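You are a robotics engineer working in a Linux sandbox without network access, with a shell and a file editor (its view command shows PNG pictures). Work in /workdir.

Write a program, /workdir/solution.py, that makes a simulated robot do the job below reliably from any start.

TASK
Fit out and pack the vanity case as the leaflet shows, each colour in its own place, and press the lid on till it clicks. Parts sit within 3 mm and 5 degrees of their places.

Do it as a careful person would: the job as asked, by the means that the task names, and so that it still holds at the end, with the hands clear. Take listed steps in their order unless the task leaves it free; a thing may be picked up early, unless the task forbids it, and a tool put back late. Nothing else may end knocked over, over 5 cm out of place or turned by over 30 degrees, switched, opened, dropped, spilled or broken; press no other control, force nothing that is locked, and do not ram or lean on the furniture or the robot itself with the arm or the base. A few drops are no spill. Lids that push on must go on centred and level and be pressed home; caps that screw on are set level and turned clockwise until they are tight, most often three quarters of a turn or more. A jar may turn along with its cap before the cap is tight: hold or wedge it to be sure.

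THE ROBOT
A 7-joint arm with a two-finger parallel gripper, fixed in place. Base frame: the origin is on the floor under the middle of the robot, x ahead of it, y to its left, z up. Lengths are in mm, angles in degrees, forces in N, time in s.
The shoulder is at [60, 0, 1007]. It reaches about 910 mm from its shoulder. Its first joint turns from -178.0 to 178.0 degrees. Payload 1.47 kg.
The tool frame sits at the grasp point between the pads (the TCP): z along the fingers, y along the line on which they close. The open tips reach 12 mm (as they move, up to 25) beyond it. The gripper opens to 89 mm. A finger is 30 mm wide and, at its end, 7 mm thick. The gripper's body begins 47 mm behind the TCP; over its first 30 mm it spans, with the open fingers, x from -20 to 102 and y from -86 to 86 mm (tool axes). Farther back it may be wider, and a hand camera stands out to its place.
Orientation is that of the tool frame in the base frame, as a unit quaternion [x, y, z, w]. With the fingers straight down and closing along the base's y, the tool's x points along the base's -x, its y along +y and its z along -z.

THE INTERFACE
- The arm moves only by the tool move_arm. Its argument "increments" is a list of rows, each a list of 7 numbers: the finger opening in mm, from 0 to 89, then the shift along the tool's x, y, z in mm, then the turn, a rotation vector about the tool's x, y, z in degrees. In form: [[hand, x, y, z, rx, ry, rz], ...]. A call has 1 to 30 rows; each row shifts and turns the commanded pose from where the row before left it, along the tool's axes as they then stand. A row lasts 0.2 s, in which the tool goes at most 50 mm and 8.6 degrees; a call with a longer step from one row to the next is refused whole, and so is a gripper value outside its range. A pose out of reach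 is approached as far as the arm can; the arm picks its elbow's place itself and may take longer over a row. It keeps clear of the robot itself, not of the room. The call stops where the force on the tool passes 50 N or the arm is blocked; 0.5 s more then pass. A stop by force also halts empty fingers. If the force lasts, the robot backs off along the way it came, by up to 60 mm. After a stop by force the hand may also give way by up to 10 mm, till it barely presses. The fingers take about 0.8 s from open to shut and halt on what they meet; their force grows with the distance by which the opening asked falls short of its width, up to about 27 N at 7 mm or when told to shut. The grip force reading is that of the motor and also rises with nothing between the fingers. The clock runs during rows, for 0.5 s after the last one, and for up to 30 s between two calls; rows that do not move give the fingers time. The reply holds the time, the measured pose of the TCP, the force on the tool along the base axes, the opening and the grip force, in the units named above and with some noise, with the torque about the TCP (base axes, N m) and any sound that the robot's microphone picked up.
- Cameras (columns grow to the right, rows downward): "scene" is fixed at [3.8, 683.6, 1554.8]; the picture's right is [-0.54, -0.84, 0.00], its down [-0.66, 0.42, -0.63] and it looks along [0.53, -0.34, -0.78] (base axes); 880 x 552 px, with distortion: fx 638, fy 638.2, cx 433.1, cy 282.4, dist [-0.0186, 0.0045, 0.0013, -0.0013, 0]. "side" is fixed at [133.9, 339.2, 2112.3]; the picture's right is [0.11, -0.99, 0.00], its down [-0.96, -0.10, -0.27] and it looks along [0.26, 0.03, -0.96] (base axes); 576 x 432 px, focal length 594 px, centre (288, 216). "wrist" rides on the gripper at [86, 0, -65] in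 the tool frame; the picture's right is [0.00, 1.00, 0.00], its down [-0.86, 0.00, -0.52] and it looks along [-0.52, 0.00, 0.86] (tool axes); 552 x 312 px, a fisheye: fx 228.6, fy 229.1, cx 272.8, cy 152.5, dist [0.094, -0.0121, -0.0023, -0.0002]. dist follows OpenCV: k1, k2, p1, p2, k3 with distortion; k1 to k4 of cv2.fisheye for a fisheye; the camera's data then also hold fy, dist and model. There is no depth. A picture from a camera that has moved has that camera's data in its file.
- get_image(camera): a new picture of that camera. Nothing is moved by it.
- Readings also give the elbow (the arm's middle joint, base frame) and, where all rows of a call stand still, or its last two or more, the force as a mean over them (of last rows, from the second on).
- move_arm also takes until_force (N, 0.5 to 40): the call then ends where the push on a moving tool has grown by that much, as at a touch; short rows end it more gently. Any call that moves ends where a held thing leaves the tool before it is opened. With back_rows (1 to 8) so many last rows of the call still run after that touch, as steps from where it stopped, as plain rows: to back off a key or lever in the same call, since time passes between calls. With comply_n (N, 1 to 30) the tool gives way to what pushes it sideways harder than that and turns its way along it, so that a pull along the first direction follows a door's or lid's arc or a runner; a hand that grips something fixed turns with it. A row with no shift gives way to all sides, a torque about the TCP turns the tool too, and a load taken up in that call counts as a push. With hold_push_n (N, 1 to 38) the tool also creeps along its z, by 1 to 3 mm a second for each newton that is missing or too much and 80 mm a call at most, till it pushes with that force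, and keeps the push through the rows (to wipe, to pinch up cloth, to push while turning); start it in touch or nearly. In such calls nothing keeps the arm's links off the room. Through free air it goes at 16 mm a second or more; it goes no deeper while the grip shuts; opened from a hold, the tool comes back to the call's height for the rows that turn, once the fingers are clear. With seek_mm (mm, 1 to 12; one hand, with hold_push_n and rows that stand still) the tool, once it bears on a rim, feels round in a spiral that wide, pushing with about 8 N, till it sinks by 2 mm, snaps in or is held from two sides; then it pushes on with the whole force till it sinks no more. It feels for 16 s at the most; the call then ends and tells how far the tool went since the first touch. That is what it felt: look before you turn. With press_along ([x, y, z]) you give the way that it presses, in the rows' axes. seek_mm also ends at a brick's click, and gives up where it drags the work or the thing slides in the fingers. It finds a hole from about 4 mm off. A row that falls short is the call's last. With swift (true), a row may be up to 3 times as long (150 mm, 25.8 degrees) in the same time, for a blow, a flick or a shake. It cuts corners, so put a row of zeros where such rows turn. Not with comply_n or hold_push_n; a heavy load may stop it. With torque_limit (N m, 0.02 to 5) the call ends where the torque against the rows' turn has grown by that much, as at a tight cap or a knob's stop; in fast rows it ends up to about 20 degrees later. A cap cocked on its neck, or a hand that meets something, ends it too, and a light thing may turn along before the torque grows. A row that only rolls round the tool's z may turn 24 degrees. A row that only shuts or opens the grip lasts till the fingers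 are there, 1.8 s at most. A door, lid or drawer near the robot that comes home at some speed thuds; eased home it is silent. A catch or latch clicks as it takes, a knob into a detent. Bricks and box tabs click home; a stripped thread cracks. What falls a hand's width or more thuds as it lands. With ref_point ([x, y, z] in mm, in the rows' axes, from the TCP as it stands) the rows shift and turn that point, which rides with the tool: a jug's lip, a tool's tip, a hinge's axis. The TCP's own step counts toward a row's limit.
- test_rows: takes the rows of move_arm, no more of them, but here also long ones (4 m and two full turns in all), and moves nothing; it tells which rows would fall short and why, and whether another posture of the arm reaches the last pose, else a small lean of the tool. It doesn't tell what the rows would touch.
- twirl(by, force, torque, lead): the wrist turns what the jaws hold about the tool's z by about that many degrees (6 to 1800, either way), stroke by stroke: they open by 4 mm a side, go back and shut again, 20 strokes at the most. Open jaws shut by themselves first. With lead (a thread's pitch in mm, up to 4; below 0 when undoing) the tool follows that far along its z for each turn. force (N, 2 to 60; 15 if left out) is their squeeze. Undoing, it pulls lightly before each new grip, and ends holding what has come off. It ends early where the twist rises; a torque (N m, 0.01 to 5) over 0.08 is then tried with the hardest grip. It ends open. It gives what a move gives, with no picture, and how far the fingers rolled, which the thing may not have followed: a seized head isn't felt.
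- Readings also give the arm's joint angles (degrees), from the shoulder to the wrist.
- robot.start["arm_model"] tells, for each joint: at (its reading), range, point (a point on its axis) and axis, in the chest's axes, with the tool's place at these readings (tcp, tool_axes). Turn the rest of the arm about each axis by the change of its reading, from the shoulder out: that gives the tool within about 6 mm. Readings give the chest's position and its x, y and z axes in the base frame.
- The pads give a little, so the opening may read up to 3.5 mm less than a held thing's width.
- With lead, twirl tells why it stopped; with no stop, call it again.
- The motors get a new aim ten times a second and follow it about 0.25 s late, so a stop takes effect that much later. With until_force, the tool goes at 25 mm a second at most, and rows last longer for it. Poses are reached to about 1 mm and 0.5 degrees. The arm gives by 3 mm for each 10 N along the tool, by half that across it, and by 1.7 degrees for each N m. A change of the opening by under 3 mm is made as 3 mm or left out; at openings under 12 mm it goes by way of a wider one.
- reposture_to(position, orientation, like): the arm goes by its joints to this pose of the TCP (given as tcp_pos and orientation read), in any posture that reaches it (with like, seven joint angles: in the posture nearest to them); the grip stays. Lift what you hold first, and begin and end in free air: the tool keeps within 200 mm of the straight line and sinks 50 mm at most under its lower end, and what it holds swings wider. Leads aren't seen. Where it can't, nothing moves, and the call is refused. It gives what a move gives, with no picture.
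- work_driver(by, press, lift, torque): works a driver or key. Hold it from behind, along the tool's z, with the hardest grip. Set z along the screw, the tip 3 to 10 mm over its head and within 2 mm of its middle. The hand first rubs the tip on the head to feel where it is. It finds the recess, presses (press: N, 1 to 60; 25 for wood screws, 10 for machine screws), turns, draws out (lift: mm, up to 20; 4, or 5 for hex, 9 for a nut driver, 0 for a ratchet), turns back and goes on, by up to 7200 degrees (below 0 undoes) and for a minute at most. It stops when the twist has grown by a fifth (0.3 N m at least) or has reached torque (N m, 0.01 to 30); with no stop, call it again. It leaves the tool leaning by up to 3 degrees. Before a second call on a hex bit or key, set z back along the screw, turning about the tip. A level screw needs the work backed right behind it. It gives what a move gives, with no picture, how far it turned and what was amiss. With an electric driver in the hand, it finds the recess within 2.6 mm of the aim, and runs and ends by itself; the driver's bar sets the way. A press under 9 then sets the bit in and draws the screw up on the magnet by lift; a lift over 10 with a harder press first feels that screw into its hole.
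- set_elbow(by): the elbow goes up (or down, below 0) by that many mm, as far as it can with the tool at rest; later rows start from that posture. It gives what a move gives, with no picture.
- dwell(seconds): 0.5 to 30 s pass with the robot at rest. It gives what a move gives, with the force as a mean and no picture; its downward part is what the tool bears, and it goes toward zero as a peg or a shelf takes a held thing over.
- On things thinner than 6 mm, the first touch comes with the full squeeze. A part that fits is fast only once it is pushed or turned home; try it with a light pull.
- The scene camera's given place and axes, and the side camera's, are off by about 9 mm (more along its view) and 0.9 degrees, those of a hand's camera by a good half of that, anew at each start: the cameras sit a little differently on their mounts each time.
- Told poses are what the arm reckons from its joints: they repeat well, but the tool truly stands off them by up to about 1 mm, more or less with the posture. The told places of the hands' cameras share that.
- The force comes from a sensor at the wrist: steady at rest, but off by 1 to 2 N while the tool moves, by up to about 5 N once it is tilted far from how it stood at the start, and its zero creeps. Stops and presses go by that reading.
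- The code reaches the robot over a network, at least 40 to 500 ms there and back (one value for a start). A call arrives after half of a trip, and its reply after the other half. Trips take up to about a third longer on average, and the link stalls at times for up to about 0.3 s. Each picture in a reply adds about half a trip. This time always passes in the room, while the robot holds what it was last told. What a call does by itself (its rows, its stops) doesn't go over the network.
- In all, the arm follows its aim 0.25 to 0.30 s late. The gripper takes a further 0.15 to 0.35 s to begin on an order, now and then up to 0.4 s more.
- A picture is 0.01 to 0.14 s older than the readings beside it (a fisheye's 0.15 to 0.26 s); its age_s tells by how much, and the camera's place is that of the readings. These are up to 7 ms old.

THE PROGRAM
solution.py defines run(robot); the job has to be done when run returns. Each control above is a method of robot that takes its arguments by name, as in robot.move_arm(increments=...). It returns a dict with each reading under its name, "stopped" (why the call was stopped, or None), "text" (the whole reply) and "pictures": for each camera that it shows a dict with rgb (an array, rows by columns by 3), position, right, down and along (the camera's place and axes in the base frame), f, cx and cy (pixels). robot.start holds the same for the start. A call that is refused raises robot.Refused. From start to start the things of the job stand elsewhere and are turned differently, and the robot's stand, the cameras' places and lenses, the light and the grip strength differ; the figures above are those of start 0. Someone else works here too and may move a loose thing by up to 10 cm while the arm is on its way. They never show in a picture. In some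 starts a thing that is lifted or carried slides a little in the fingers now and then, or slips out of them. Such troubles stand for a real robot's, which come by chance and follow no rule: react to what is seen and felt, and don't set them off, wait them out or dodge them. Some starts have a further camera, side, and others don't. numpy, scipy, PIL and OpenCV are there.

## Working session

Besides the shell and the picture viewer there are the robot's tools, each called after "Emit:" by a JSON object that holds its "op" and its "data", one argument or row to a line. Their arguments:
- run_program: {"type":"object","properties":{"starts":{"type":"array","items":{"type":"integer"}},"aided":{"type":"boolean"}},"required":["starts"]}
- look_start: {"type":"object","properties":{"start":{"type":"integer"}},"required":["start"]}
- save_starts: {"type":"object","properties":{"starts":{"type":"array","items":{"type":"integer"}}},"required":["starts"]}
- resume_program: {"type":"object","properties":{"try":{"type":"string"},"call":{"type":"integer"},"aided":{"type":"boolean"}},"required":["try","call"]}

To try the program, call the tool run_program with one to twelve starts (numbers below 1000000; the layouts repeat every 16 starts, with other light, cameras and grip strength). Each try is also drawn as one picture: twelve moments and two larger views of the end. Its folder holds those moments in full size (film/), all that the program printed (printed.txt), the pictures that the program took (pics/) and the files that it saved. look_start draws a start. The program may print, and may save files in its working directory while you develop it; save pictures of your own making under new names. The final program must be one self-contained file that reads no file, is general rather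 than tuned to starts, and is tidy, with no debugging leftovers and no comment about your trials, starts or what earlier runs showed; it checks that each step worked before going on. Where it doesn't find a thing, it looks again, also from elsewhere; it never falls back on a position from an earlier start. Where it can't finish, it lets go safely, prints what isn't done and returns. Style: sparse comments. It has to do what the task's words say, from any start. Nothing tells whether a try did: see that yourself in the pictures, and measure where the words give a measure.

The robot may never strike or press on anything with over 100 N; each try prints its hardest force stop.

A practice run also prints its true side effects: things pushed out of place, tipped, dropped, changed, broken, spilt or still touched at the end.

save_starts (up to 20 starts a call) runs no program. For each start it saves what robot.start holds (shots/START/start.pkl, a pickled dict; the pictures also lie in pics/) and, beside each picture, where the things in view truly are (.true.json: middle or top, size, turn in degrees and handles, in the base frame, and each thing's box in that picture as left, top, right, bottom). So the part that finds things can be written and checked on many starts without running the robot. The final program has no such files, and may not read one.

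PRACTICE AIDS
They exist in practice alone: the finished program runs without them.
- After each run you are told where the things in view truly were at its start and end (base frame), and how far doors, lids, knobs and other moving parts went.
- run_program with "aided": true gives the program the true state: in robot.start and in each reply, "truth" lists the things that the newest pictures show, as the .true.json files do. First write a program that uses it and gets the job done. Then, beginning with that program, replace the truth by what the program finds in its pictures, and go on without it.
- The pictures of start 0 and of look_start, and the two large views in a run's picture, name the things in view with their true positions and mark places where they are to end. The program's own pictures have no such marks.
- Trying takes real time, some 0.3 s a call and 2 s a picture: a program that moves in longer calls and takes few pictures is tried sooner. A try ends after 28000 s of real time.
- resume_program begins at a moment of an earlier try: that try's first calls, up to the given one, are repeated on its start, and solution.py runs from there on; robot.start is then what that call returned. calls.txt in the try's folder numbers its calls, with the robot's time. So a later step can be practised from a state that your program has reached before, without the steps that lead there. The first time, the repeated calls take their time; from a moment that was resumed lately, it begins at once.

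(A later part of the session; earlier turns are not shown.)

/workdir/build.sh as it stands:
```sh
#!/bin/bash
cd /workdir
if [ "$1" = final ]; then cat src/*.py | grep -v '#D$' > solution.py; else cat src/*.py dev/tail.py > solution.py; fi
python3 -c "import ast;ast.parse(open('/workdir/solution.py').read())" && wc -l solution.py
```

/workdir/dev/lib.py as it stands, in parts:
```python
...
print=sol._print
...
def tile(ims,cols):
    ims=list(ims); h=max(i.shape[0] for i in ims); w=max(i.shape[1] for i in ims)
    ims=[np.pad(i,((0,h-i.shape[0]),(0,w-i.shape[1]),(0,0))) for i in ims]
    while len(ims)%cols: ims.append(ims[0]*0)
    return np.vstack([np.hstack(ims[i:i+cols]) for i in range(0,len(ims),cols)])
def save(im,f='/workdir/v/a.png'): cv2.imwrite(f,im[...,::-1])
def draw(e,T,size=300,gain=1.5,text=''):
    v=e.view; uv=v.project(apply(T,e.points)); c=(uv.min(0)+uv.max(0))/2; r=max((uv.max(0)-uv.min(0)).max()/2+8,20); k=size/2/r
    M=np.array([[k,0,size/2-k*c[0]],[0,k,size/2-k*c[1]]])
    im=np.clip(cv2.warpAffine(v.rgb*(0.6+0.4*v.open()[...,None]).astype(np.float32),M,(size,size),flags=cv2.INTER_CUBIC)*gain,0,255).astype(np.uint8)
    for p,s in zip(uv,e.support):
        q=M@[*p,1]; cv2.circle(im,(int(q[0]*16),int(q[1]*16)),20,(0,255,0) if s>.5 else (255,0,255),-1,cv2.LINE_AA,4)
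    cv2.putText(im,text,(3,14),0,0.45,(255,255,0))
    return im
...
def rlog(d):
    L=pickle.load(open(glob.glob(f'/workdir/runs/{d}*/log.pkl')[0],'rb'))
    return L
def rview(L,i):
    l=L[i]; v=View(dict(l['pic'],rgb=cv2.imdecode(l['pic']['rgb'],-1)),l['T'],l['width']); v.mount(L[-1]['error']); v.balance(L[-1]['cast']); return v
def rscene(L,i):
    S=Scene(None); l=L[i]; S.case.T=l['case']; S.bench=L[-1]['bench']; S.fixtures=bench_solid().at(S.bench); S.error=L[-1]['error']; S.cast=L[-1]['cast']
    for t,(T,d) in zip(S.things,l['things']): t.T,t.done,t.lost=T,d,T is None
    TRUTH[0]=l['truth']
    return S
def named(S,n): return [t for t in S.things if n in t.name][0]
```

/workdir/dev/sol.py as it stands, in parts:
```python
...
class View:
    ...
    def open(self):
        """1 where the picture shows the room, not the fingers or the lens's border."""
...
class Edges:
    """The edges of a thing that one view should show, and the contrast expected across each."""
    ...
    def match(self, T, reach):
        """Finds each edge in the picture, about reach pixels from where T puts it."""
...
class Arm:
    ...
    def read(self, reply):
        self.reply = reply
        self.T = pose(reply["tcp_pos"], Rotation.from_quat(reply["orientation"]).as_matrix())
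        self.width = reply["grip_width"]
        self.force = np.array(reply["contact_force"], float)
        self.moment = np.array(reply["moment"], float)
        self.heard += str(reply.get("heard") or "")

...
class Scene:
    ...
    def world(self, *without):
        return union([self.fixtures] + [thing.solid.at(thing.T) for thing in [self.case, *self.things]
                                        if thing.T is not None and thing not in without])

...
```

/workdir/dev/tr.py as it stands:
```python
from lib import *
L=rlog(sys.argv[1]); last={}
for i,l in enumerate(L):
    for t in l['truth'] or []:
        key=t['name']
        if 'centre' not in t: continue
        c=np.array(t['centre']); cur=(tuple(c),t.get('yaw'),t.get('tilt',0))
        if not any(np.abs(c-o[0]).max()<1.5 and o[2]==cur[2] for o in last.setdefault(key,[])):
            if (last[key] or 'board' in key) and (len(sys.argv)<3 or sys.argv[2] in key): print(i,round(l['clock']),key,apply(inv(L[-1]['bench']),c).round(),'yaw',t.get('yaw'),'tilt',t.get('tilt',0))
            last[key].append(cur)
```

```bash
cd /workdir/dev; export OMP_NUM_THREADS=1; (timeout 570 python3 t34.py 'list(range(1001,1070,2))+list(range(101,160,2))' lipstick,compact > /tmp/c1.txt &  timeout 570 python3 t34.py 'list(range(1000,1070,2))+list(range(100,160,2))' lipstick,compact > /tmp/c2.txt; wait); cat /tmp/c1.txt /tmp/c2.txt | sort | awk '/^FAIL/ || /push|aside/'; cat /tmp/c1.txt /tmp/c2.txt | wc -l
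```

```text
FAIL 1004 L 15 black lipstick [279.  72.  10.] tilt 0 yaw -158 r 867 stuck 36
FAIL 1013 L 8 silver lipstick [137.  98.  10.] tilt 0 yaw -70 r 808 stuck 23
FAIL 1022 L 2 compact [251.  56.   9.] tilt 180 yaw 47 r 831 aside:lid halt180 halt180 halt180 halt180 halt180 halt180 halt180 halt180 halt180 79
FAIL 1046 L 11 silver lipstick [128.  62.  10.] tilt 0 yaw 104 r 753 stuck 19
FAIL 1049 L 15 compact [313.  74.   9.] tilt 180 yaw 120 r 884 stuck 54
OK   1000 L 10 silver lipstick [192.  -5.  10.] tilt 0 yaw -21 r 737 aside:lid home 13
OK   1002 L 12 black lipstick [204.  24.  10.] tilt 0 yaw 43 r 793 aside:lid home 16
OK   1005 L 0 orange lipstick [265.  -6.  10.] tilt 0 yaw -78 r 792 aside:lid home 12
OK   1006 L 1 black lipstick [286.  16.  10.] tilt 0 yaw 172 r 778 aside:lid home 18
OK   1007 L 2 silver lipstick [243.  68.  10.] tilt 0 yaw -10 r 836 aside:lid home 19
OK   1008 L 3 orange lipstick [302. -11.  10.] tilt 0 yaw 10 r 750 aside:lid home 13
OK   1009 L 4 black lipstick [198.  19.  10.] tilt 0 yaw 23 r 739 aside:lid home 9
OK   1010 L 5 black lipstick [340.  57.  10.] tilt 0 yaw -157 r 750 aside:lid home 11
OK   1012 L 7 black lipstick [246.  43.  10.] tilt 0 yaw 48 r 789 aside:lid home 17
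OK   1014 L 9 black lipstick [238. -12.  10.] tilt 0 yaw -145 r 740 aside:lid home 11
OK   1015 L 10 black lipstick [184.  40.  10.] tilt 0 yaw -74 r 774 aside:lid home 15
OK   1017 L 12 compact [220.  55.   9.] tilt 180 yaw -61 r 828 aside:lid halt90 halt0 home 46
OK   1018 L 13 compact [352.   0.   9.] tilt 0 yaw 45 r 682 aside:lid home 10
OK   1019 L 15 orange lipstick [238. -21.  10.] tilt 0 yaw -26 r 765 aside:lid home 15
OK   1020 L 0 compact [320.  57.   9.] tilt 180 yaw -163 r 873 aside:lid push35 halt90 halt0 home 85
OK   1021 L 1 silver lipstick [222.  -7.  10.] tilt 0 yaw 138 r 727 aside:lid home 10
OK   1023 L 3 orange lipstick [300.  22.  10.] tilt 0 yaw 14 r 775 aside:lid home 14
OK   1024 L 4 black lipstick [249.  50.  10.] tilt 0 yaw 114 r 788 aside:lid home 10
OK   1025 L 5 black lipstick [338.  14.  10.] tilt 0 yaw -100 r 717 aside:lid home 9
OK   1027 L 7 black lipstick [294.  18.  10.] tilt 0 yaw 85 r 798 aside:lid home 13
OK   1028 L 8 black lipstick [337.  11.  10.] tilt 0 yaw 159 r 829 aside:lid halt0 home 10
OK   1029 L 9 black lipstick [213.  13.  10.] tilt 0 yaw 85 r 746 aside:lid home 9
OK   1030 L 10 orange lipstick [278.  51.  10.] tilt 0 yaw 115 r 829 aside:lid halt0 home 11
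OK   1032 L 12 orange lipstick [262.  39.  10.] tilt 0 yaw 44 r 837 aside:lid push50 home 44
OK   1034 L 15 black lipstick [296. -30.  10.] tilt 0 yaw -48 r 786 aside:lid home 14
OK   1035 L 0 silver lipstick [253. -69.  10.] tilt 0 yaw 176 r 731 aside:orange halt0 home 6
OK   1036 L 1 orange lipstick [254.  45.  10.] tilt 0 yaw 16 r 788 aside:lid home 19
OK   1037 L 2 orange lipstick [269.  58.  10.] tilt 0 yaw -55 r 844 aside:lid halt0 home 14
OK   1038 L 3 orange lipstick [263.  36.  10.] tilt 0 yaw -22 r 765 aside:lid home 16
OK   1039 L 4 black lipstick [221.  76.  10.] tilt 0 yaw -12 r 800 aside:lid home 12
OK   1040 L 5 orange lipstick [339.   9.  10.] tilt 0 yaw -102 r 714 aside:lid home 8
OK   1042 L 7 compact [199.  32.   9.] tilt 0 yaw 45 r 754 aside:lid home 20
OK   1044 L 9 orange lipstick [241.  27.  10.] tilt 0 yaw -134 r 773 aside:lid home 15
OK   1045 L 10 black lipstick [315.  23.  10.] tilt 0 yaw 39 r 826 aside:lid home 14
OK   1047 L 12 silver lipstick [286. -10.  10.] tilt 0 yaw 35 r 812 aside:lid home 12
OK   1048 L 13 black lipstick [305. -53.  10.] tilt 0 yaw 8 r 612 aside:lid home 10
OK   1050 L 0 orange lipstick [203.  50.  10.] tilt 0 yaw 99 r 816 aside:lid home 16
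OK   1051 L 1 silver lipstick [305.  16.  10.] tilt 0 yaw -45 r 788 aside:lid home 13
OK   1052 L 2 black lipstick [263.  35.  10.] tilt 0 yaw -105 r 823 aside:lid halt0 home 21
OK   1053 L 3 orange lipstick [201.  19.  10.] tilt 0 yaw -57 r 718 aside:lid home 10
OK   1054 L 4 orange lipstick [174.  47.  10.] tilt 0 yaw -89 r 755 aside:lid home 13
OK   1055 L 5 orange lipstick [330.  80.  10.] tilt 0 yaw 12 r 761 aside:lid home 10
OK   1057 L 7 compact [215.  54.   9.] tilt 180 yaw 105 r 781 aside:lid halt90 halt0 home 35
OK   1059 L 9 black lipstick [227. -29.  10.] tilt 0 yaw -171 r 720 aside:lid home 11
OK   1063 L 13 orange lipstick [365. -52.  10.] tilt 0 yaw 12 r 654 aside:lid home 7
OK   1065 L 0 compact [259.  66.   9.] tilt 0 yaw 45 r 853 aside:lid halt0 home 32
OK   1067 L 2 silver lipstick [256.  -8.  10.] tilt 0 yaw -127 r 785 aside:lid home 12
OK   1069 L 4 black lipstick [253.  51.  10.] tilt 0 yaw -25 r 791 aside:lid home 18
OK   157 L 7 silver lipstick [204. -11.  10.] tilt 0 yaw -14 r 721 aside:lid home 14
93
```

```bash
cd /workdir; ./build.sh; cat > dev/score.py <<'EOF'
"""score.py RUNPREFIX: end errors from the last truths in the log of aided debug runs, and the notable prints"""
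from lib import *
for d in sorted(glob.glob(f'/workdir/runs/{sys.argv[1]}*')):
    n=open(d+'/notes.txt').read().split('\n')
    print(d.split('/')[-1],[l.split('PRINT')[1].strip()[:70] for l in n if 'PRINT' in l and 'in place' not in l], 'nudges',sum(' nudge ' in l for l in n),n[-2])
EOF
cat > dev/endcheck.py <<'EOF'
"""reads 'truly, at the end' lines from stdin"""
import sys,re,numpy as np
P={'long divider':(0,0,783),'red mini':(-70,35,790),'purple mini':(0,35,790),'teal mini':(70,35,790),'green travel':(-70,-35,787),'blue travel':(0,-35,787),'yellow travel':(70,-35,787),'lift-out':(0,0,837),'silver square':(-51.5,-44.7,834),'orange square':(-51.5,0,834),'black square':(-51.5,44.7,834),'bronzer':(55.3,0,832),'vanity case lid':(0,0,863)}
EOF
ls runs/027_start74; cat runs/027_start74/printed.txt | tail -3
```

```text
2142 solution.py
calls.txt
film
film.png
log.pkl
notes.txt
pics
printed.txt
solution.py
compact: test drop
lid: test drop
The case is packed and its lid has clicked home.
```

Emit:
{"op": "run_program", "data": {
  "starts": [80,81,82,83,84,85,86,87,88,89,90,94],
  "aided": true
}}

```text
start 80: the program ran to its end; ended at 950 s after 451 calls; force stops 0; side effects: none; picture: runs/028_start80/film.png
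truly, at the start (base frame, mm): long divider middle [549.0, 336.0, 778.0], turned -45.0 degrees; short divider middle [465.0, 363.0, 778.0], turned -45.0 degrees; short divider middle [576.0, 253.0, 778.0], turned -45.0 degrees; red mini polish bottle middle [344.0, 457.0, 785.0], turned -35.0 degrees; purple mini polish bottle middle [301.0, 584.0, 785.0], turned 46.0 degrees; teal mini polish bottle middle [366.0, 559.0, 785.0], turned 15.0 degrees; green travel pot middle [465.0, 283.0, 782.0], turned -152.0 degrees; blue travel pot middle [235.0, 503.0, 782.0], turned 58.0 degrees; yellow travel pot middle [402.0, 337.0, 782.0], turned 87.0 degrees; lift-out tray middle [473.0, 617.0, 775.0], turned -45.0 degrees; black square lipstick middle [648.0, 131.0, 768.0], turned -47.0 degrees; orange square lipstick middle [688.0, 210.0, 768.0], turned 3.0 degrees; silver square lipstick middle [582.0, 109.0, 750.0], turned -61.0 degrees; bronzer compact middle [742.0, 56.0, 766.0], turned 39.0 degrees; vanity case lid middle [829.0, 261.0, 793.0], turned -45.0 degrees; vanity case work board middle [591.0, 379.0, 755.0], turned -45.0 degrees
truly, at the end (base frame, mm): long divider middle [634.0, 421.0, 783.0], turned -45.0 degrees; short divider middle [609.0, 445.0, 783.0], turned 45.0 degrees; short divider middle [658.0, 396.0, 783.0], turned 45.0 degrees; red mini polish bottle middle [610.0, 495.0, 790.0], turned 53.0 degrees; purple mini polish bottle middle [659.0, 445.0, 790.0], turned 100.0 degrees; teal mini polish bottle middle [707.0, 396.0, 790.0], turned 23.0 degrees; green travel pot middle [559.0, 445.0, 787.0], turned -108.0 degrees; blue travel pot middle [609.0, 396.0, 787.0], turned 92.0 degrees; yellow travel pot middle [659.0, 347.0, 787.0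], turned -8.0 degrees; lift-out tray middle [633.0, 420.0, 837.0], turned -45.0 degrees; black square lipstick middle [628.0, 488.0, 834.0], turned -45.0 degrees; orange square lipstick middle [597.0, 458.0, 834.0], turned -45.0 degrees; silver square lipstick middle [565.0, 426.0, 834.0], turned -45.0 degrees; bronzer compact middle [673.0, 379.0, 832.0], turned 93.0 degrees; vanity case lid middle [633.0, 421.0, 863.0], turned -46.0 degrees; vanity case middle [633.0, 421.0, 793.0], turned -45.0 degrees
The case is packed and its lid has clicked home.

start 81: the program ran to its end; ended at 1050 s after 505 calls; force stops 0; side effects: none; picture: runs/028_start81/film.png
truly, at the start (base frame, mm): long divider middle [513.0, 301.0, 778.0], turned -45.0 degrees; short divider middle [430.0, 328.0, 778.0], turned -45.0 degrees; short divider middle [540.0, 218.0, 778.0], turned -45.0 degrees; red mini polish bottle middle [313.0, 480.0, 785.0], turned 38.0 degrees; purple mini polish bottle middle [406.0, 423.0, 785.0], turned 133.0 degrees; teal mini polish bottle middle [266.0, 554.0, 785.0], turned 176.0 degrees; green travel pot middle [330.0, 393.0, 782.0], turned -45.0 degrees; blue travel pot middle [214.0, 481.0, 782.0], turned -15.0 degrees; yellow travel pot middle [280.0, 443.0, 782.0], turned -45.0 degrees; lift-out tray middle [438.0, 582.0, 775.0], turned -45.0 degrees; black square lipstick middle [428.0, 257.0, 768.0], turned 149.0 degrees; orange square lipstick middle [657.0, 206.0, 768.0], turned -43.0 degrees; silver square lipstick middle [602.0, 83.0, 768.0], turned 35.0 degrees; bronzer compact middle [780.0, 28.0, 759.0], turned 52.0 degrees; vanity case lid middle [794.0, 225.0, 793.0], turned -45.0 degrees; vanity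 case work board middle [556.0, 344.0, 755.0], turned -45.0 degrees
truly, at the end (base frame, mm): long divider middle [598.0, 386.0, 783.0], turned -45.0 degrees; short divider middle [573.0, 411.0, 783.0], turned 45.0 degrees; short divider middle [623.0, 361.0, 783.0], turned 45.0 degrees; red mini polish bottle middle [571.0, 461.0, 790.0], turned 8.0 degrees; purple mini polish bottle middle [623.0, 411.0, 790.0], turned 118.0 degrees; teal mini polish bottle middle [671.0, 361.0, 790.0], turned 160.0 degrees; green travel pot middle [523.0, 411.0, 787.0], turned -110.0 degrees; blue travel pot middle [573.0, 361.0, 787.0], turned -104.0 degrees; yellow travel pot middle [622.0, 311.0, 787.0], turned -139.0 degrees; lift-out tray middle [597.0, 387.0, 837.0], turned -45.0 degrees; black square lipstick middle [593.0, 454.0, 834.0], turned -45.0 degrees; orange square lipstick middle [562.0, 423.0, 834.0], turned -45.0 degrees; silver square lipstick middle [529.0, 393.0, 834.0], turned -45.0 degrees; bronzer compact middle [638.0, 348.0, 832.0], turned -34.0 degrees; vanity case lid middle [597.0, 386.0, 863.0], turned -45.0 degrees; vanity case middle [597.0, 386.0, 793.0], turned -45.0 degrees
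left short divider: it has slid in the fingers
tray: the arm stopped: stopped in row 9: the held thing left the tool; the commanded pose is now the measured one
The case is packed and its lid has clicked home.

start 82: the program ran to its end; ended at 1295 s after 617 calls; force stops 0; side effects: none; picture: runs/028_start82/film.png
truly, at the start (base frame, mm): long divider middle [584.0, 160.0, 778.0], turned -45.0 degrees; short divider middle [501.0, 187.0, 778.0], turned -45.0 degrees; short divider middle [611.0, 76.0, 778.0], turned -45.0 degrees; red mini polish bottle middle [397.0, 215.0, 785.0], turned 128.0 degrees; purple mini polish bottle middle [304.0, 261.0, 767.0], turned -49.0 degrees; teal mini polish bottle middle [436.0, 178.0, 785.0], turned 147.0 degrees; green travel pot middle [489.0, 141.0, 782.0], turned 114.0 degrees; blue travel pot middle [363.0, 408.0, 782.0], turned 165.0 degrees; yellow travel pot middle [459.0, 323.0, 782.0], turned 65.0 degrees; lift-out tray middle [509.0, 440.0, 775.0], turned -45.0 degrees; black square lipstick middle [692.0, -84.0, 768.0], turned -100.0 degrees; orange square lipstick middle [734.0, 24.0, 768.0], turned 13.0 degrees; silver square lipstick middle [571.0, -26.0, 750.0], turned 130.0 degrees; bronzer compact middle [793.0, -131.0, 766.0], turned 87.0 degrees; vanity case lid middle [865.0, 84.0, 793.0], turned -45.0 degrees
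truly, at the end (base frame, mm): long divider middle [668.0, 245.0, 783.0], turned -45.0 degrees; short divider middle [643.0, 270.0, 783.0], turned 45.0 degrees; short divider middle [693.0, 220.0, 783.0], turned 45.0 degrees; red mini polish bottle middle [643.0, 319.0, 790.0], turned 153.0 degrees; purple mini polish bottle middle [694.0, 270.0, 790.0], turned -24.0 degrees; teal mini polish bottle middle [742.0, 220.0, 790.0], turned 160.0 degrees; green travel pot middle [595.0, 271.0, 787.0], turned -96.0 degrees; blue travel pot middle [643.0, 220.0, 787.0], turned 178.0 degrees; yellow travel pot middle [694.0, 170.0, 787.0], turned 175.0 degrees; lift-out tray middle [668.0, 245.0, 837.0], turned -45.0 degrees; black square lipstick middle [661.0, 311.0, 834.0], turned -44.0 degrees; orange square lipstick middle [632.0, 280.0, 834.0], turned -44.0 degrees; silver square lipstick middle [601.0, 250.0, 834.0], turned -45.0 degrees; bronzer compact middle [707.0, 204.0, 832.0], turned -160.0 degrees; vanity case lid middle [668.0, 245.0, 863.0], turned -44.0 degrees; vanity case middle [668.0, 245.0, 793.0], turned -45.0 degrees
left short divider: the arm stopped: stopped in row 5: the held thing left the tool; the commanded pose is now the measured one
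compact: it would not go in
The case is packed and its lid has clicked home.

start 83: the program ran to its end; ended at 1067 s after 490 calls; force stops 0; side effects: none; picture: runs/028_start83/film.png
truly, at the start (base frame, mm): long divider middle [513.0, 230.0, 778.0], turned -45.0 degrees; short divider middle [430.0, 257.0, 778.0], turned -45.0 degrees; short divider middle [540.0, 147.0, 778.0], turned -45.0 degrees; red mini polish bottle middle [380.0, 262.0, 785.0], turned 143.0 degrees; purple mini polish bottle middle [330.0, 347.0, 785.0], turned 34.0 degrees; teal mini polish bottle middle [284.0, 474.0, 785.0], turned -45.0 degrees; green travel pot middle [345.0, 451.0, 782.0], turned 62.0 degrees; blue travel pot middle [176.0, 473.0, 760.0], turned -132.0 degrees; yellow travel pot middle [284.0, 313.0, 782.0], turned -67.0 degrees; lift-out tray middle [438.0, 511.0, 775.0], turned -45.0 degrees; black square lipstick middle [684.0, -75.0, 768.0], turned 168.0 degrees; orange square lipstick middle [541.0, 59.0, 768.0], turned -127.0 degrees; silver square lipstick middle [409.0, 192.0, 768.0], turned -73.0 degrees; bronzer compact middle [773.0, -42.0, 761.0], turned -56.0 degrees; vanity case lid middle [794.0, 155.0, 793.0], turned -45.0 degrees; vanity case work board middle [556.0, 273.0, 755.0], turned -45.0 degrees
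truly, at the end (base frame, mm): long divider middle [597.0, 315.0, 783.0], turned -45.0 degrees; short divider middle [572.0, 340.0, 783.0], turned 45.0 degrees; short divider middle [622.0, 290.0, 783.0], turned 45.0 degrees; red mini polish bottle middle [573.0, 389.0, 790.0], turned -176.0 degrees; purple mini polish bottle middle [621.0, 340.0, 790.0], turned 53.0 degrees; teal mini polish bottle middle [672.0, 291.0, 790.0], turned -41.0 degrees; green travel pot middle [522.0, 341.0, 787.0], turned 139.0 degrees; blue travel pot middle [573.0, 291.0, 787.0], turned 153.0 degrees; yellow travel pot middle [622.0, 241.0, 787.0], turned -157.0 degrees; lift-out tray middle [598.0, 316.0, 837.0], turned -45.0 degrees; black square lipstick middle [591.0, 385.0, 834.0], turned -46.0 degrees; orange square lipstick middle [560.0, 353.0, 834.0], turned -45.0 degrees; silver square lipstick middle [529.0, 321.0, 834.0], turned -45.0 degrees; bronzer compact middle [637.0, 278.0, 832.0], turned 32.0 degrees; vanity case lid middle [597.0, 315.0, 863.0], turned -45.0 degrees; vanity case middle [597.0, 315.0, 793.0], turned -45.0 degrees
The case is packed and its lid has clicked home.

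start 84: the program ran to its end; ended at 1104 s after 488 calls; force stops 0; side effects: none; picture: runs/028_start84/film.png
truly, at the start (base frame, mm): long divider middle [513.0, 301.0, 778.0], turned -45.0 degrees; short divider middle [430.0, 328.0, 778.0], turned -45.0 degrees; short divider middle [540.0, 218.0, 778.0], turned -45.0 degrees; red mini polish bottle middle [345.0, 522.0, 785.0], turned -73.0 degrees; purple mini polish bottle middle [422.0, 443.0, 785.0], turned -101.0 degrees; teal mini polish bottle middle [280.0, 568.0, 785.0], turned -89.0 degrees; green travel pot middle [298.0, 365.0, 782.0], turned 165.0 degrees; blue travel pot middle [168.0, 537.0, 759.0], turned -137.0 degrees; yellow travel pot middle [280.0, 443.0, 782.0], turned -45.0 degrees; lift-out tray middle [438.0, 582.0, 775.0], turned -45.0 degrees; black square lipstick middle [442.0, 272.0, 768.0], turned -47.0 degrees; orange square lipstick middle [519.0, 146.0, 768.0], turned -172.0 degrees; silver square lipstick middle [713.0, 154.0, 768.0], turned 140.0 degrees; bronzer compact middle [651.0, -14.0, 760.0], turned 176.0 degrees; vanity case lid middle [794.0, 225.0, 793.0], turned -45.0 degrees; vanity case work board middle [556.0, 344.0, 755.0], turned -45.0 degrees
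truly, at the end (base frame, mm): long divider middle [598.0, 385.0, 783.0], turned -45.0 degrees; short divider middle [573.0, 410.0, 783.0], turned 45.0 degrees; short divider middle [623.0, 361.0, 783.0], turned 45.0 degrees; red mini polish bottle middle [572.0, 459.0, 790.0], turned -69.0 degrees; purple mini polish bottle middle [622.0, 409.0, 790.0], turned -80.0 degrees; teal mini polish bottle middle [673.0, 361.0, 790.0], turned -98.0 degrees; green travel pot middle [525.0, 410.0, 787.0], turned 145.0 degrees; blue travel pot middle [574.0, 360.0, 787.0], turned 153.0 degrees; yellow travel pot middle [623.0, 311.0, 787.0], turned -172.0 degrees; lift-out tray middle [597.0, 385.0, 837.0], turned -45.0 degrees; black square lipstick middle [593.0, 453.0, 834.0], turned -45.0 degrees; orange square lipstick middle [562.0, 421.0, 834.0], turned -45.0 degrees; silver square lipstick middle [530.0, 390.0, 834.0], turned -45.0 degrees; bronzer compact middle [635.0, 346.0, 832.0], turned -79.0 degrees; vanity case lid middle [598.0, 385.0, 863.0], turned -45.0 degrees; vanity case middle [598.0, 385.0, 793.0], turned -45.0 degrees
green pot: the fingers did not close on it as planned
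The case is packed and its lid has clicked home.

start 85: the program ran to its end; ended at 982 s after 471 calls; force stops 0; side effects: none; picture: runs/028_start85/film.png
truly, at the start (base frame, mm): long divider middle [443.0, 160.0, 778.0], turned -45.0 degrees; short divider middle [359.0, 187.0, 778.0], turned -45.0 degrees; short divider middle [470.0, 76.0, 778.0], turned -45.0 degrees; red mini polish bottle middle [293.0, 184.0, 785.0], turned 39.0 degrees; purple mini polish bottle middle [357.0, 97.0, 785.0], turned 31.0 degrees; teal mini polish bottle middle [298.0, 337.0, 785.0], turned 38.0 degrees; green travel pot middle [259.0, 252.0, 782.0], turned -45.0 degrees; blue travel pot middle [332.0, 266.0, 782.0], turned 127.0 degrees; yellow travel pot middle [209.0, 301.0, 782.0], turned -45.0 degrees; lift-out tray middle [367.0, 440.0, 775.0], turned -45.0 degrees; black square lipstick middle [481.0, -42.0, 766.0], turned 61.0 degrees; orange square lipstick middle [612.0, 25.0, 768.0], turned -43.0 degrees; silver square lipstick middle [554.0, -62.0, 768.0], turned 74.0 degrees; bronzer compact middle [594.0, -144.0, 766.0], turned -68.0 degrees; vanity case lid middle [762.0, 41.0, 793.0], turned -37.0 degrees
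truly, at the end (base frame, mm): long divider middle [528.0, 244.0, 783.0], turned -45.0 degrees; short divider middle [503.0, 268.0, 783.0], turned 45.0 degrees; short divider middle [552.0, 219.0, 783.0], turned 45.0 degrees; red mini polish bottle middle [503.0, 318.0, 790.0], turned 77.0 degrees; purple mini polish bottle middle [552.0, 269.0, 790.0], turned 3.0 degrees; teal mini polish bottle middle [600.0, 220.0, 790.0], turned -63.0 degrees; green travel pot middle [453.0, 269.0, 787.0], turned -44.0 degrees; blue travel pot middle [502.0, 220.0, 787.0], turned -115.0 degrees; yellow travel pot middle [551.0, 170.0, 787.0], turned -132.0 degrees; lift-out tray middle [527.0, 243.0, 837.0], turned -45.0 degrees; black square lipstick middle [521.0, 311.0, 834.0], turned -45.0 degrees; orange square lipstick middle [491.0, 280.0, 834.0], turned -45.0 degrees; silver square lipstick middle [458.0, 248.0, 834.0], turned -45.0 degrees; bronzer compact middle [566.0, 204.0, 832.0], turned -126.0 degrees; vanity case lid middle [527.0, 244.0, 863.0], turned -45.0 degrees; vanity case middle [527.0, 244.0, 793.0], turned -45.0 degrees
The case is packed and its lid has clicked home.

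start 86: the program ran to its end; ended at 928 s after 464 calls; force stops 0; side effects: none; picture: runs/028_start86/film.png
truly, at the start (base frame, mm): long divider middle [372.0, 230.0, 778.0], turned -45.0 degrees; short divider middle [289.0, 257.0, 778.0], turned -45.0 degrees; short divider middle [399.0, 147.0, 778.0], turned -45.0 degrees; red mini polish bottle middle [20.0, 407.0, 767.0], turned -92.0 degrees; purple mini polish bottle middle [100.0, 373.0, 785.0], turned -167.0 degrees; teal mini polish bottle middle [186.0, 415.0, 785.0], turned 164.0 degrees; green travel pot middle [219.0, 264.0, 782.0], turned -46.0 degrees; blue travel pot middle [44.0, 483.0, 759.0], turned -136.0 degrees; yellow travel pot middle [296.0, 172.0, 782.0], turned -18.0 degrees; lift-out tray middle [296.0, 511.0, 775.0], turned -45.0 degrees; black square lipstick middle [356.0, 106.0, 768.0], turned -145.0 degrees; orange square lipstick middle [548.0, 52.0, 768.0], turned 65.0 degrees; silver square lipstick middle [541.0, -134.0, 750.0], turned 136.0 degrees; bronzer compact middle [597.0, -9.0, 766.0], turned -160.0 degrees; vanity case lid middle [752.0, 123.0, 789.0], turned -133.0 degrees; vanity case middle [457.0, 315.0, 793.0], turned -45.0 degrees
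truly, at the end (base frame, mm): long divider middle [457.0, 315.0, 783.0], turned -45.0 degrees; short divider middle [432.0, 340.0, 783.0], turned -135.0 degrees; short divider middle [481.0, 291.0, 783.0], turned 45.0 degrees; red mini polish bottle middle [432.0, 389.0, 790.0], turned -112.0 degrees; purple mini polish bottle middle [481.0, 340.0, 790.0], turned 101.0 degrees; teal mini polish bottle middle [529.0, 290.0, 790.0], turned 113.0 degrees; green travel pot middle [381.0, 341.0, 787.0], turned -138.0 degrees; blue travel pot middle [431.0, 289.0, 787.0], turned -150.0 degrees; yellow travel pot middle [481.0, 241.0, 787.0], turned 3.0 degrees; lift-out tray middle [456.0, 315.0, 837.0], turned -45.0 degrees; black square lipstick middle [453.0, 383.0, 834.0], turned -45.0 degrees; orange square lipstick middle [420.0, 352.0, 834.0], turned -45.0 degrees; silver square lipstick middle [383.0, 325.0, 834.0], turned 135.0 degrees; bronzer compact middle [497.0, 275.0, 832.0], turned -96.0 degrees; vanity case lid middle [456.0, 315.0, 863.0], turned 135.0 degrees; vanity case middle [456.0, 315.0, 793.0], turned -45.0 degrees
tray: the arm stopped: stopped in row 9: the held thing left the tool; the commanded pose is now the measured one
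The case is packed and its lid has clicked home.

start 87: the program ran to its end; ended at 1220 s after 613 calls; force stops 0; side effects: none; picture: runs/028_start87/film.png
truly, at the start (base frame, mm): long divider middle [549.0, 195.0, 778.0], turned -45.0 degrees; short divider middle [465.0, 222.0, 778.0], turned -45.0 degrees; short divider middle [576.0, 112.0, 778.0], turned -45.0 degrees; red mini polish bottle middle [431.0, 135.0, 767.0], turned 121.0 degrees; purple mini polish bottle middle [354.0, 368.0, 785.0], turned 134.0 degrees; teal mini polish bottle middle [313.0, 472.0, 785.0], turned -85.0 degrees; green travel pot middle [452.0, 293.0, 782.0], turned 134.0 degrees; blue travel pot middle [197.0, 415.0, 760.0], turned -133.0 degrees; yellow travel pot middle [366.0, 286.0, 782.0], turned -69.0 degrees; lift-out tray middle [473.0, 476.0, 775.0], turned -45.0 degrees; black square lipstick middle [624.0, -80.0, 750.0], turned 135.0 degrees; orange square lipstick middle [738.0, -147.0, 764.0], turned -40.0 degrees; silver square lipstick middle [727.0, 44.0, 768.0], turned 109.0 degrees; bronzer compact middle [781.0, -86.0, 766.0], turned -13.0 degrees; vanity case lid middle [829.0, 119.0, 793.0], turned -45.0 degrees
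truly, at the end (base frame, mm): long divider middle [633.0, 280.0, 783.0], turned -45.0 degrees; short divider middle [608.0, 304.0, 783.0], turned 45.0 degrees; short divider middle [658.0, 255.0, 783.0], turned 45.0 degrees; red mini polish bottle middle [609.0, 354.0, 790.0], turned 41.0 degrees; purple mini polish bottle middle [658.0, 304.0, 790.0], turned 73.0 degrees; teal mini polish bottle middle [707.0, 256.0, 790.0], turned -68.0 degrees; green travel pot middle [558.0, 304.0, 787.0], turned 105.0 degrees; blue travel pot middle [609.0, 255.0, 787.0], turned 120.0 degrees; yellow travel pot middle [659.0, 206.0, 787.0], turned 53.0 degrees; lift-out tray middle [633.0, 279.0, 837.0], turned -45.0 degrees; black square lipstick middle [628.0, 348.0, 834.0], turned -46.0 degrees; orange square lipstick middle [596.0, 317.0, 834.0], turned -45.0 degrees; silver square lipstick middle [564.0, 286.0, 834.0], turned -45.0 degrees; bronzer compact middle [672.0, 238.0, 832.0], turned -68.0 degrees; vanity case lid middle [633.0, 279.0, 863.0], turned -45.0 degrees; vanity case middle [633.0, 279.0, 793.0], turned -45.0 degrees
left short divider: it has slid in the fingers
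compact: the arm stopped: stopped in row 9: the held thing left the tool; the commanded pose is now the measured one
The case is packed and its lid has clicked home.

start 88: the program ran to its end; ended at 1186 s after 527 calls; force stops 0; side effects: none; picture: runs/028_start88/film.png
truly, at the start (base frame, mm): long divider middle [549.0, 266.0, 778.0], turned -45.0 degrees; short divider middle [465.0, 293.0, 778.0], turned -45.0 degrees; short divider middle [576.0, 182.0, 778.0], turned -45.0 degrees; red mini polish bottle middle [378.0, 495.0, 785.0], turned 165.0 degrees; purple mini polish bottle middle [586.0, 544.0, 785.0], turned -76.0 degrees; teal mini polish bottle middle [391.0, 309.0, 785.0], turned -150.0 degrees; green travel pot middle [365.0, 358.0, 782.0], turned -45.0 degrees; blue travel pot middle [189.0, 481.0, 759.0], turned -137.0 degrees; yellow travel pot middle [300.0, 515.0, 782.0], turned 106.0 degrees; lift-out tray middle [427.0, 595.0, 775.0], turned 136.0 degrees; black square lipstick middle [800.0, 69.0, 768.0], turned 127.0 degrees; orange square lipstick middle [748.0, -2.0, 768.0], turned -53.0 degrees; silver square lipstick middle [733.0, 199.0, 768.0], turned 7.0 degrees; bronzer compact middle [634.0, 32.0, 766.0], turned 96.0 degrees; vanity case lid middle [899.0, 176.0, 790.0], turned 42.0 degrees
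truly, at the end (base frame, mm): long divider middle [633.0, 350.0, 783.0], turned -45.0 degrees; short divider middle [608.0, 375.0, 783.0], turned 45.0 degrees; short divider middle [657.0, 325.0, 783.0], turned 45.0 degrees; red mini polish bottle middle [608.0, 423.0, 790.0], turned 122.0 degrees; purple mini polish bottle middle [658.0, 375.0, 790.0], turned -155.0 degrees; teal mini polish bottle middle [707.0, 325.0, 790.0], turned -125.0 degrees; green travel pot middle [557.0, 375.0, 787.0], turned 66.0 degrees; blue travel pot middle [608.0, 325.0, 787.0], turned 45.0 degrees; yellow travel pot middle [656.0, 275.0, 787.0], turned 98.0 degrees; lift-out tray middle [632.0, 350.0, 837.0], turned -45.0 degrees; black square lipstick middle [626.0, 418.0, 834.0], turned -45.0 degrees; orange square lipstick middle [595.0, 386.0, 834.0], turned -45.0 degrees; silver square lipstick middle [565.0, 353.0, 834.0], turned -45.0 degrees; bronzer compact middle [671.0, 312.0, 832.0], turned 153.0 degrees; vanity case lid middle [633.0, 350.0, 863.0], turned -45.0 degrees; vanity case middle [633.0, 350.0, 793.0], turned -45.0 degrees
red bottle: the fingers did not close on it as planned
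The case is packed and its lid has clicked home.

start 89: the program ran to its end; ended at 963 s after 489 calls; force stops 0; side effects: none; picture: runs/028_start89/film.png
truly, at the start (base frame, mm): long divider middle [549.0, 195.0, 778.0], turned -45.0 degrees; short divider middle [465.0, 222.0, 778.0], turned -45.0 degrees; short divider middle [576.0, 112.0, 778.0], turned -45.0 degrees; red mini polish bottle middle [413.0, 218.0, 785.0], turned 64.0 degrees; purple mini polish bottle middle [477.0, 132.0, 785.0], turned -135.0 degrees; teal mini polish bottle middle [297.0, 295.0, 785.0], turned -176.0 degrees; green travel pot middle [257.0, 482.0, 759.0], turned -134.0 degrees; blue travel pot middle [189.0, 417.0, 759.0], turned 46.0 degrees; yellow travel pot middle [406.0, 346.0, 782.0], turned 10.0 degrees; lift-out tray middle [473.0, 476.0, 775.0], turned -45.0 degrees; black square lipstick middle [614.0, -12.0, 768.0], turned 49.0 degrees; orange square lipstick middle [675.0, -133.0, 750.0], turned -42.0 degrees; silver square lipstick middle [720.0, 44.0, 768.0], turned 134.0 degrees; bronzer compact middle [533.0, 65.0, 766.0], turned -10.0 degrees; vanity case lid middle [829.0, 119.0, 793.0], turned -45.0 degrees
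truly, at the end (base frame, mm): long divider middle [633.0, 279.0, 783.0], turned -45.0 degrees; short divider middle [608.0, 304.0, 783.0], turned 45.0 degrees; short divider middle [658.0, 254.0, 783.0], turned 45.0 degrees; red mini polish bottle middle [607.0, 353.0, 790.0], turned 68.0 degrees; purple mini polish bottle middle [658.0, 304.0, 790.0], turned -159.0 degrees; teal mini polish bottle middle [706.0, 255.0, 790.0], turned 153.0 degrees; green travel pot middle [558.0, 303.0, 787.0], turned 83.0 degrees; blue travel pot middle [608.0, 254.0, 787.0], turned -44.0 degrees; yellow travel pot middle [659.0, 205.0, 787.0], turned 42.0 degrees; lift-out tray middle [633.0, 279.0, 837.0], turned -45.0 degrees; black square lipstick middle [628.0, 346.0, 834.0], turned -44.0 degrees; orange square lipstick middle [597.0, 314.0, 834.0], turned -44.0 degrees; silver square lipstick middle [564.0, 284.0, 834.0], turned -45.0 degrees; bronzer compact middle [672.0, 239.0, 832.0], turned -86.0 degrees; vanity case lid middle [633.0, 279.0, 863.0], turned -45.0 degrees; vanity case middle [633.0, 279.0, 793.0], turned -45.0 degrees
red bottle: it has moved
The case is packed and its lid has clicked home.

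start 90: the program ran to its end; ended at 963 s after 457 calls; force stops 0; side effects: none; picture: runs/028_start90/film.png
truly, at the start (base frame, mm): long divider middle [549.0, 266.0, 778.0], turned -45.0 degrees; short divider middle [465.0, 293.0, 778.0], turned -45.0 degrees; short divider middle [576.0, 182.0, 778.0], turned -45.0 degrees; red mini polish bottle middle [527.0, 514.0, 785.0], turned 31.0 degrees; purple mini polish bottle middle [383.0, 296.0, 785.0], turned -176.0 degrees; teal mini polish bottle middle [319.0, 510.0, 785.0], turned -45.0 degrees; green travel pot middle [371.0, 376.0, 782.0], turned -1.0 degrees; blue travel pot middle [478.0, 468.0, 782.0], turned 99.0 degrees; yellow travel pot middle [271.0, 391.0, 782.0], turned -64.0 degrees; lift-out tray middle [432.0, 613.0, 775.0], turned -138.0 degrees; black square lipstick middle [681.0, 163.0, 768.0], turned 127.0 degrees; orange square lipstick middle [717.0, -49.0, 768.0], turned -66.0 degrees; silver square lipstick middle [548.0, 65.0, 750.0], turned 133.0 degrees; bronzer compact middle [670.0, 36.0, 766.0], turned -132.0 degrees; vanity case lid middle [829.0, 190.0, 793.0], turned -45.0 degrees
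truly, at the end (base frame, mm): long divider middle [633.0, 350.0, 783.0], turned -45.0 degrees; short divider middle [608.0, 374.0, 783.0], turned 45.0 degrees; short divider middle [658.0, 325.0, 783.0], turned 45.0 degrees; red mini polish bottle middle [608.0, 423.0, 790.0], turned 63.0 degrees; purple mini polish bottle middle [658.0, 374.0, 790.0], turned 177.0 degrees; teal mini polish bottle middle [707.0, 324.0, 790.0], turned -16.0 degrees; green travel pot middle [560.0, 375.0, 787.0], turned -104.0 degrees; blue travel pot middle [609.0, 324.0, 787.0], turned 124.0 degrees; yellow travel pot middle [659.0, 275.0, 787.0], turned -93.0 degrees; lift-out tray middle [634.0, 350.0, 837.0], turned -45.0 degrees; black square lipstick middle [629.0, 419.0, 834.0], turned -45.0 degrees; orange square lipstick middle [597.0, 386.0, 834.0], turned -45.0 degrees; silver square lipstick middle [566.0, 355.0, 834.0], turned -45.0 degrees; bronzer compact middle [674.0, 311.0, 832.0], turned -103.0 degrees; vanity case lid middle [633.0, 350.0, 863.0], turned -45.0 degrees; vanity case middle [633.0, 350.0, 793.0], turned -45.0 degrees
The case is packed and its lid has clicked home.

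start 94: the program ran to its end; ended at 1018 s after 469 calls; force stops 0; side effects: none; picture: runs/028_start94/film.png
truly, at the start (base frame, mm): long divider middle [407.0, 266.0, 778.0], turned -45.0 degrees; short divider middle [324.0, 293.0, 778.0], turned -45.0 degrees; short divider middle [434.0, 182.0, 778.0], turned -45.0 degrees; red mini polish bottle middle [345.0, 502.0, 785.0], turned 3.0 degrees; purple mini polish bottle middle [419.0, 527.0, 785.0], turned 108.0 degrees; teal mini polish bottle middle [178.0, 510.0, 785.0], turned -45.0 degrees; green travel pot middle [339.0, 405.0, 782.0], turned 123.0 degrees; blue travel pot middle [158.0, 376.0, 782.0], turned -156.0 degrees; yellow travel pot middle [252.0, 283.0, 782.0], turned 145.0 degrees; lift-out tray middle [272.0, 620.0, 775.0], turned 40.0 degrees; black square lipstick middle [454.0, 69.0, 768.0], turned -105.0 degrees; orange square lipstick middle [576.0, 193.0, 768.0], turned 88.0 degrees; silver square lipstick middle [669.0, 280.0, 768.0], turned -93.0 degrees; bronzer compact middle [657.0, 25.0, 766.0], turned -133.0 degrees; vanity case lid middle [777.0, 142.0, 789.0], turned 47.0 degrees; vanity case work board middle [450.0, 308.0, 755.0], turned -45.0 degrees
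truly, at the end (base frame, mm): long divider middle [492.0, 350.0, 783.0], turned -45.0 degrees; short divider middle [467.0, 376.0, 783.0], turned -135.0 degrees; short divider middle [517.0, 326.0, 783.0], turned 45.0 degrees; red mini polish bottle middle [468.0, 425.0, 790.0], turned -117.0 degrees; purple mini polish bottle middle [517.0, 376.0, 790.0], turned 44.0 degrees; teal mini polish bottle middle [567.0, 326.0, 790.0], turned -74.0 degrees; green travel pot middle [418.0, 376.0, 787.0], turned 85.0 degrees; blue travel pot middle [468.0, 326.0, 787.0], turned -152.0 degrees; yellow travel pot middle [517.0, 275.0, 787.0], turned 154.0 degrees; lift-out tray middle [492.0, 351.0, 837.0], turned -45.0 degrees; black square lipstick middle [487.0, 420.0, 834.0], turned -45.0 degrees; orange square lipstick middle [456.0, 389.0, 834.0], turned -45.0 degrees; silver square lipstick middle [425.0, 357.0, 834.0], turned -45.0 degrees; bronzer compact middle [532.0, 312.0, 832.0], turned -154.0 degrees; vanity case lid middle [492.0, 351.0, 863.0], turned -45.0 degrees; vanity case middle [492.0, 351.0, 793.0], turned -45.0 degrees
The case is packed and its lid has clicked home.
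```

```bash
cd /workdir/dev; export OMP_NUM_THREADS=1; grep -n "silver" ../runs/028_start86/notes.txt | cut -c1-190; grep -A16 "take silver" ../runs/028_start86/notes.txt | cut -c1-170;  python3 tr.py 028_start86 silver; for r in ../runs/028*; do echo $r $(grep "inspect.*lipstick" $r/notes.txt | sed 's/.*inspect \([a-z]*\) lipstick \([0-9.]*\) \([0-9.]*\).*err \(\[.*\]\).*/\1 \2 \3 \4/' | tr '\n' ';'); done
```

```text
17:  45.7 p10  locate silver lipstick [1.03 0.43 0.33] err [6.2 1.2 1.5] yaw -178 tilt 90
18:  45.7 p10  silver, black [ 0.3  -0.89]
163: 668.6 p70  recheck silver lipstick 1.22 0.66 116 2.45 err [8.  0.9 1.5] yaw -179 tilt 90
164: 676.0 p70  take silver lipstick 20.40 [-0.84  0.46 -1.32] [-0.5  0.4 -0.5] [-35.  26.  20. 118. -18.  40.  41.]
171: 708.3 p74  inspect silver lipstick 0.43 0.95 312 [-1.87  0.25 -0.01] [1.89 0.59] err [6.  0.6 0.2] yaw -179 tilt 90
172: 708.3 p74  PRINT silver lipstick: in place
206: 850.9 p92  audit silver lipstick 1.13 0.32 [-1.71  0.06  0.02]
 676.0 p70  take silver lipstick 20.40 [-0.84  0.46 -1.32] [-0.5  0.4 -0.5] [-35.  26.  20. 118. -18.  40.  41.]
 676.0 p71  in hand 0.77 0.77 0.32 70 [ 0.7  -0.01  0.1 ] [-0.    0.01  0.01] 20.40 err [7.5 0.5 0.7] yaw -180 tilt 90
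 688.5 p72  in hand 0.81 0.81 0.40 104 [-0.6   0.03 -2.18] [0.06 3.54 0.02] 20.40 err [ 7.5 -0.5  1.4] yaw 180 tilt 93
 688.5 p72  case 0.76 324 [-0.11  0.28  0.  ] -0.07
 695.1 p72  feel 4 False 5.14 [-0.28 -0.   -0.8 ] [ 0.   -0.04  0.  ]
 697.6 p72  feel -1 True 3.64 [-0.42 -0.   -0.6 ] [ 0.   -0.07 -0.01]
 708.3 p74  case 0.81 418 [-0.48  0.44  0.  ] -0.04
 708.3 p74  inspect silver lipstick 0.43 0.95 312 [-1.87  0.25 -0.01] [1.89 0.59] err [6.  0.6 0.2] yaw -179 tilt 90
 708.3 p74  PRINT silver lipstick: in place
 708.3 p74  plan 0.34 (0.30 0.00 0.04 38 29)
 712.4 p75  recheck orange lipstick 1.07 0.64 134 0.81 err [-0.6  0.7  0.4] yaw 0 tilt 0
 719.6 p75  take orange lipstick 20.00 [-0.38  0.01  0.49] [-0.4  0.3 -0.3] [-18.  22.  24. 123. -14.  39. -50.]
 719.6 p76  in hand 1.28 1.28 0.70 107 [ 0.23  0.02 -0.05] [-0.    0.05 -0.01] 20.00 err [-0.4  0.5  0.5] yaw 0 tilt 0
 731.6 p77  in hand 1.34 1.34 0.71 112 [-1.22  0.   -0.18] [-0.04 -0.09  0.05] 20.00 err [0.3 0.  0.2] yaw 0 tilt 1
 731.6 p77  case 0.81 310 [-0.34  0.34  0.  ] -0.04
 738.0 p77  feel 4 False 3.87 [-0.14 -0.28 -1.2 ] [ 0.05 -0.04  0.  ]
 741.3 p77  feel -1 True 0.67 [-0.42 -0.28 -0.1 ] [ 0.04 -0.1  -0.03]
72 688 silver square lipstick [-58. -46. 138.] yaw 136.0 tilt 93
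73 706 silver square lipstick [-59. -45.  76.] yaw 135.0 tilt 90
../runs/028_start80 silver 0.42 0.98 [1.5 0.7 0.5];orange 0.46 1.08 [1.3 0.5 0.6];black 0.42 0.88 [1.3 3.1 0.5];
../runs/028_start81 silver 0.43 0.93 [-0.4 1.5 -0.2];orange 0.57 1.12 [-0.1 0.2 -0.1];black 0.44 0.89 [-0.4 0.2 -0.2];
../runs/028_start82 silver 0.50 0.98 [ 1. 2.3 -0.1];silver 0.47 0.95 [ 1.5 2. -0. ];orange 0.61 1.18 [ 1.1 1.1 -0.1];orange 0.59 1.14 [ 1.1 0.6 -0.1];black 0.47 0.93 [ 1.2 1.3 -0.1];
../runs/028_start83 silver 0.44 0.95 [-1.2 0.6 -0.8];orange 0.57 1.14 [-1.3 -0.3 -0.7];orange 0.58 1.16 [-1.1 -0.5 -0.7];black 0.41 0.86 [-1.4 -0.5 -0.8];
../runs/028_start84 silver 0.57 1.19 [1.1 0.8 0.6];orange 0.55 1.15 [0.5 0.4 0.6];black 0.39 0.86 [ 0.6 -0.2 0.5];
../runs/028_start85 silver 0.37 0.86 [ 0. 0.3 -0.3];orange 0.49 1.04 [ 1.2 -0.6 -0.3];black 0.37 0.83 [ 1.1 -0.2 -0.3];
../runs/028_start86 silver 0.43 0.95 [6. 0.6 0.2];orange 0.62 1.21 [-0. -0.1 0.1];black 0.44 0.95 [0.7 0.4 0.2];
../runs/028_start87 silver 0.58 1.12 [0.4 1.3 0.3];orange 0.64 1.23 [ 0.5 -0.1 0.3];black 0.49 0.97 [ 1. -0.7 0.2];black 0.47 0.91 [ 0.1 -0.8 0.2];
../runs/028_start88 silver 0.47 0.98 [-1. -0.9 0.1];orange 0.60 1.16 [-0.2 -2.4 0. ];black 0.42 0.87 [-0.7 -2. -0. ];black 0.45 0.91 [ 0.1 -2. -0. ];
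../runs/028_start89 silver 0.52 0.98 [ 0.1 -1.5 0.4];orange 0.61 1.18 [-0.3 -1.1 0.3];black 0.39 0.87 [ 0.2 -1.1 0.2];
../runs/028_start90 silver 0.49 1.00 [ 2.8 0.2 -0.7];orange 0.61 1.18 [ 2.5 -0.9 -0.7];black 0.44 0.92 [ 3. -1.4 -0.7];black 0.45 0.91 [ 2.9 -0.9 -0.7];
../runs/028_start94 silver 0.57 1.13 [-0.7 0.9 0. ];orange 0.64 1.26 [-0.7 0.8 0. ];black 0.51 1.00 [-0.8 -0.3 -0. ];orange 0.63 1.21 [-0.7 0.4 -0. ];
```

```bash
cd /workdir/dev; export OMP_NUM_THREADS=1; cat > t35.py <<'EOF'
from lib import *
ims=[]
for run,ids in (('028_start86',(73,74)),('028_start85',None),('028_start80',None)):
    L=rlog(run)
    if ids is None:
        import re
        i=[int(re.search(r'p(\d+)',l)[1]) for l in open(f'/workdir/runs/{run}/notes.txt') if 'inspect black' in l][-1]; ids=(i-1,i)
    S=rscene(L,ids[-1]+1)
    for name in (('silver',) if '86' in run else ('silver','black')):
      th=named(S,name)
      for i in ids:
        v=rview(L,i); e=Edges(v,th,th.T,S.world(th)); e.match(th.T,1); ims.append(draw(e,th.T,330,1.1,f'{run} {i}'))
save(tile(ims,5))
EOF
python3 t35.py
```

```text
(no output)
```

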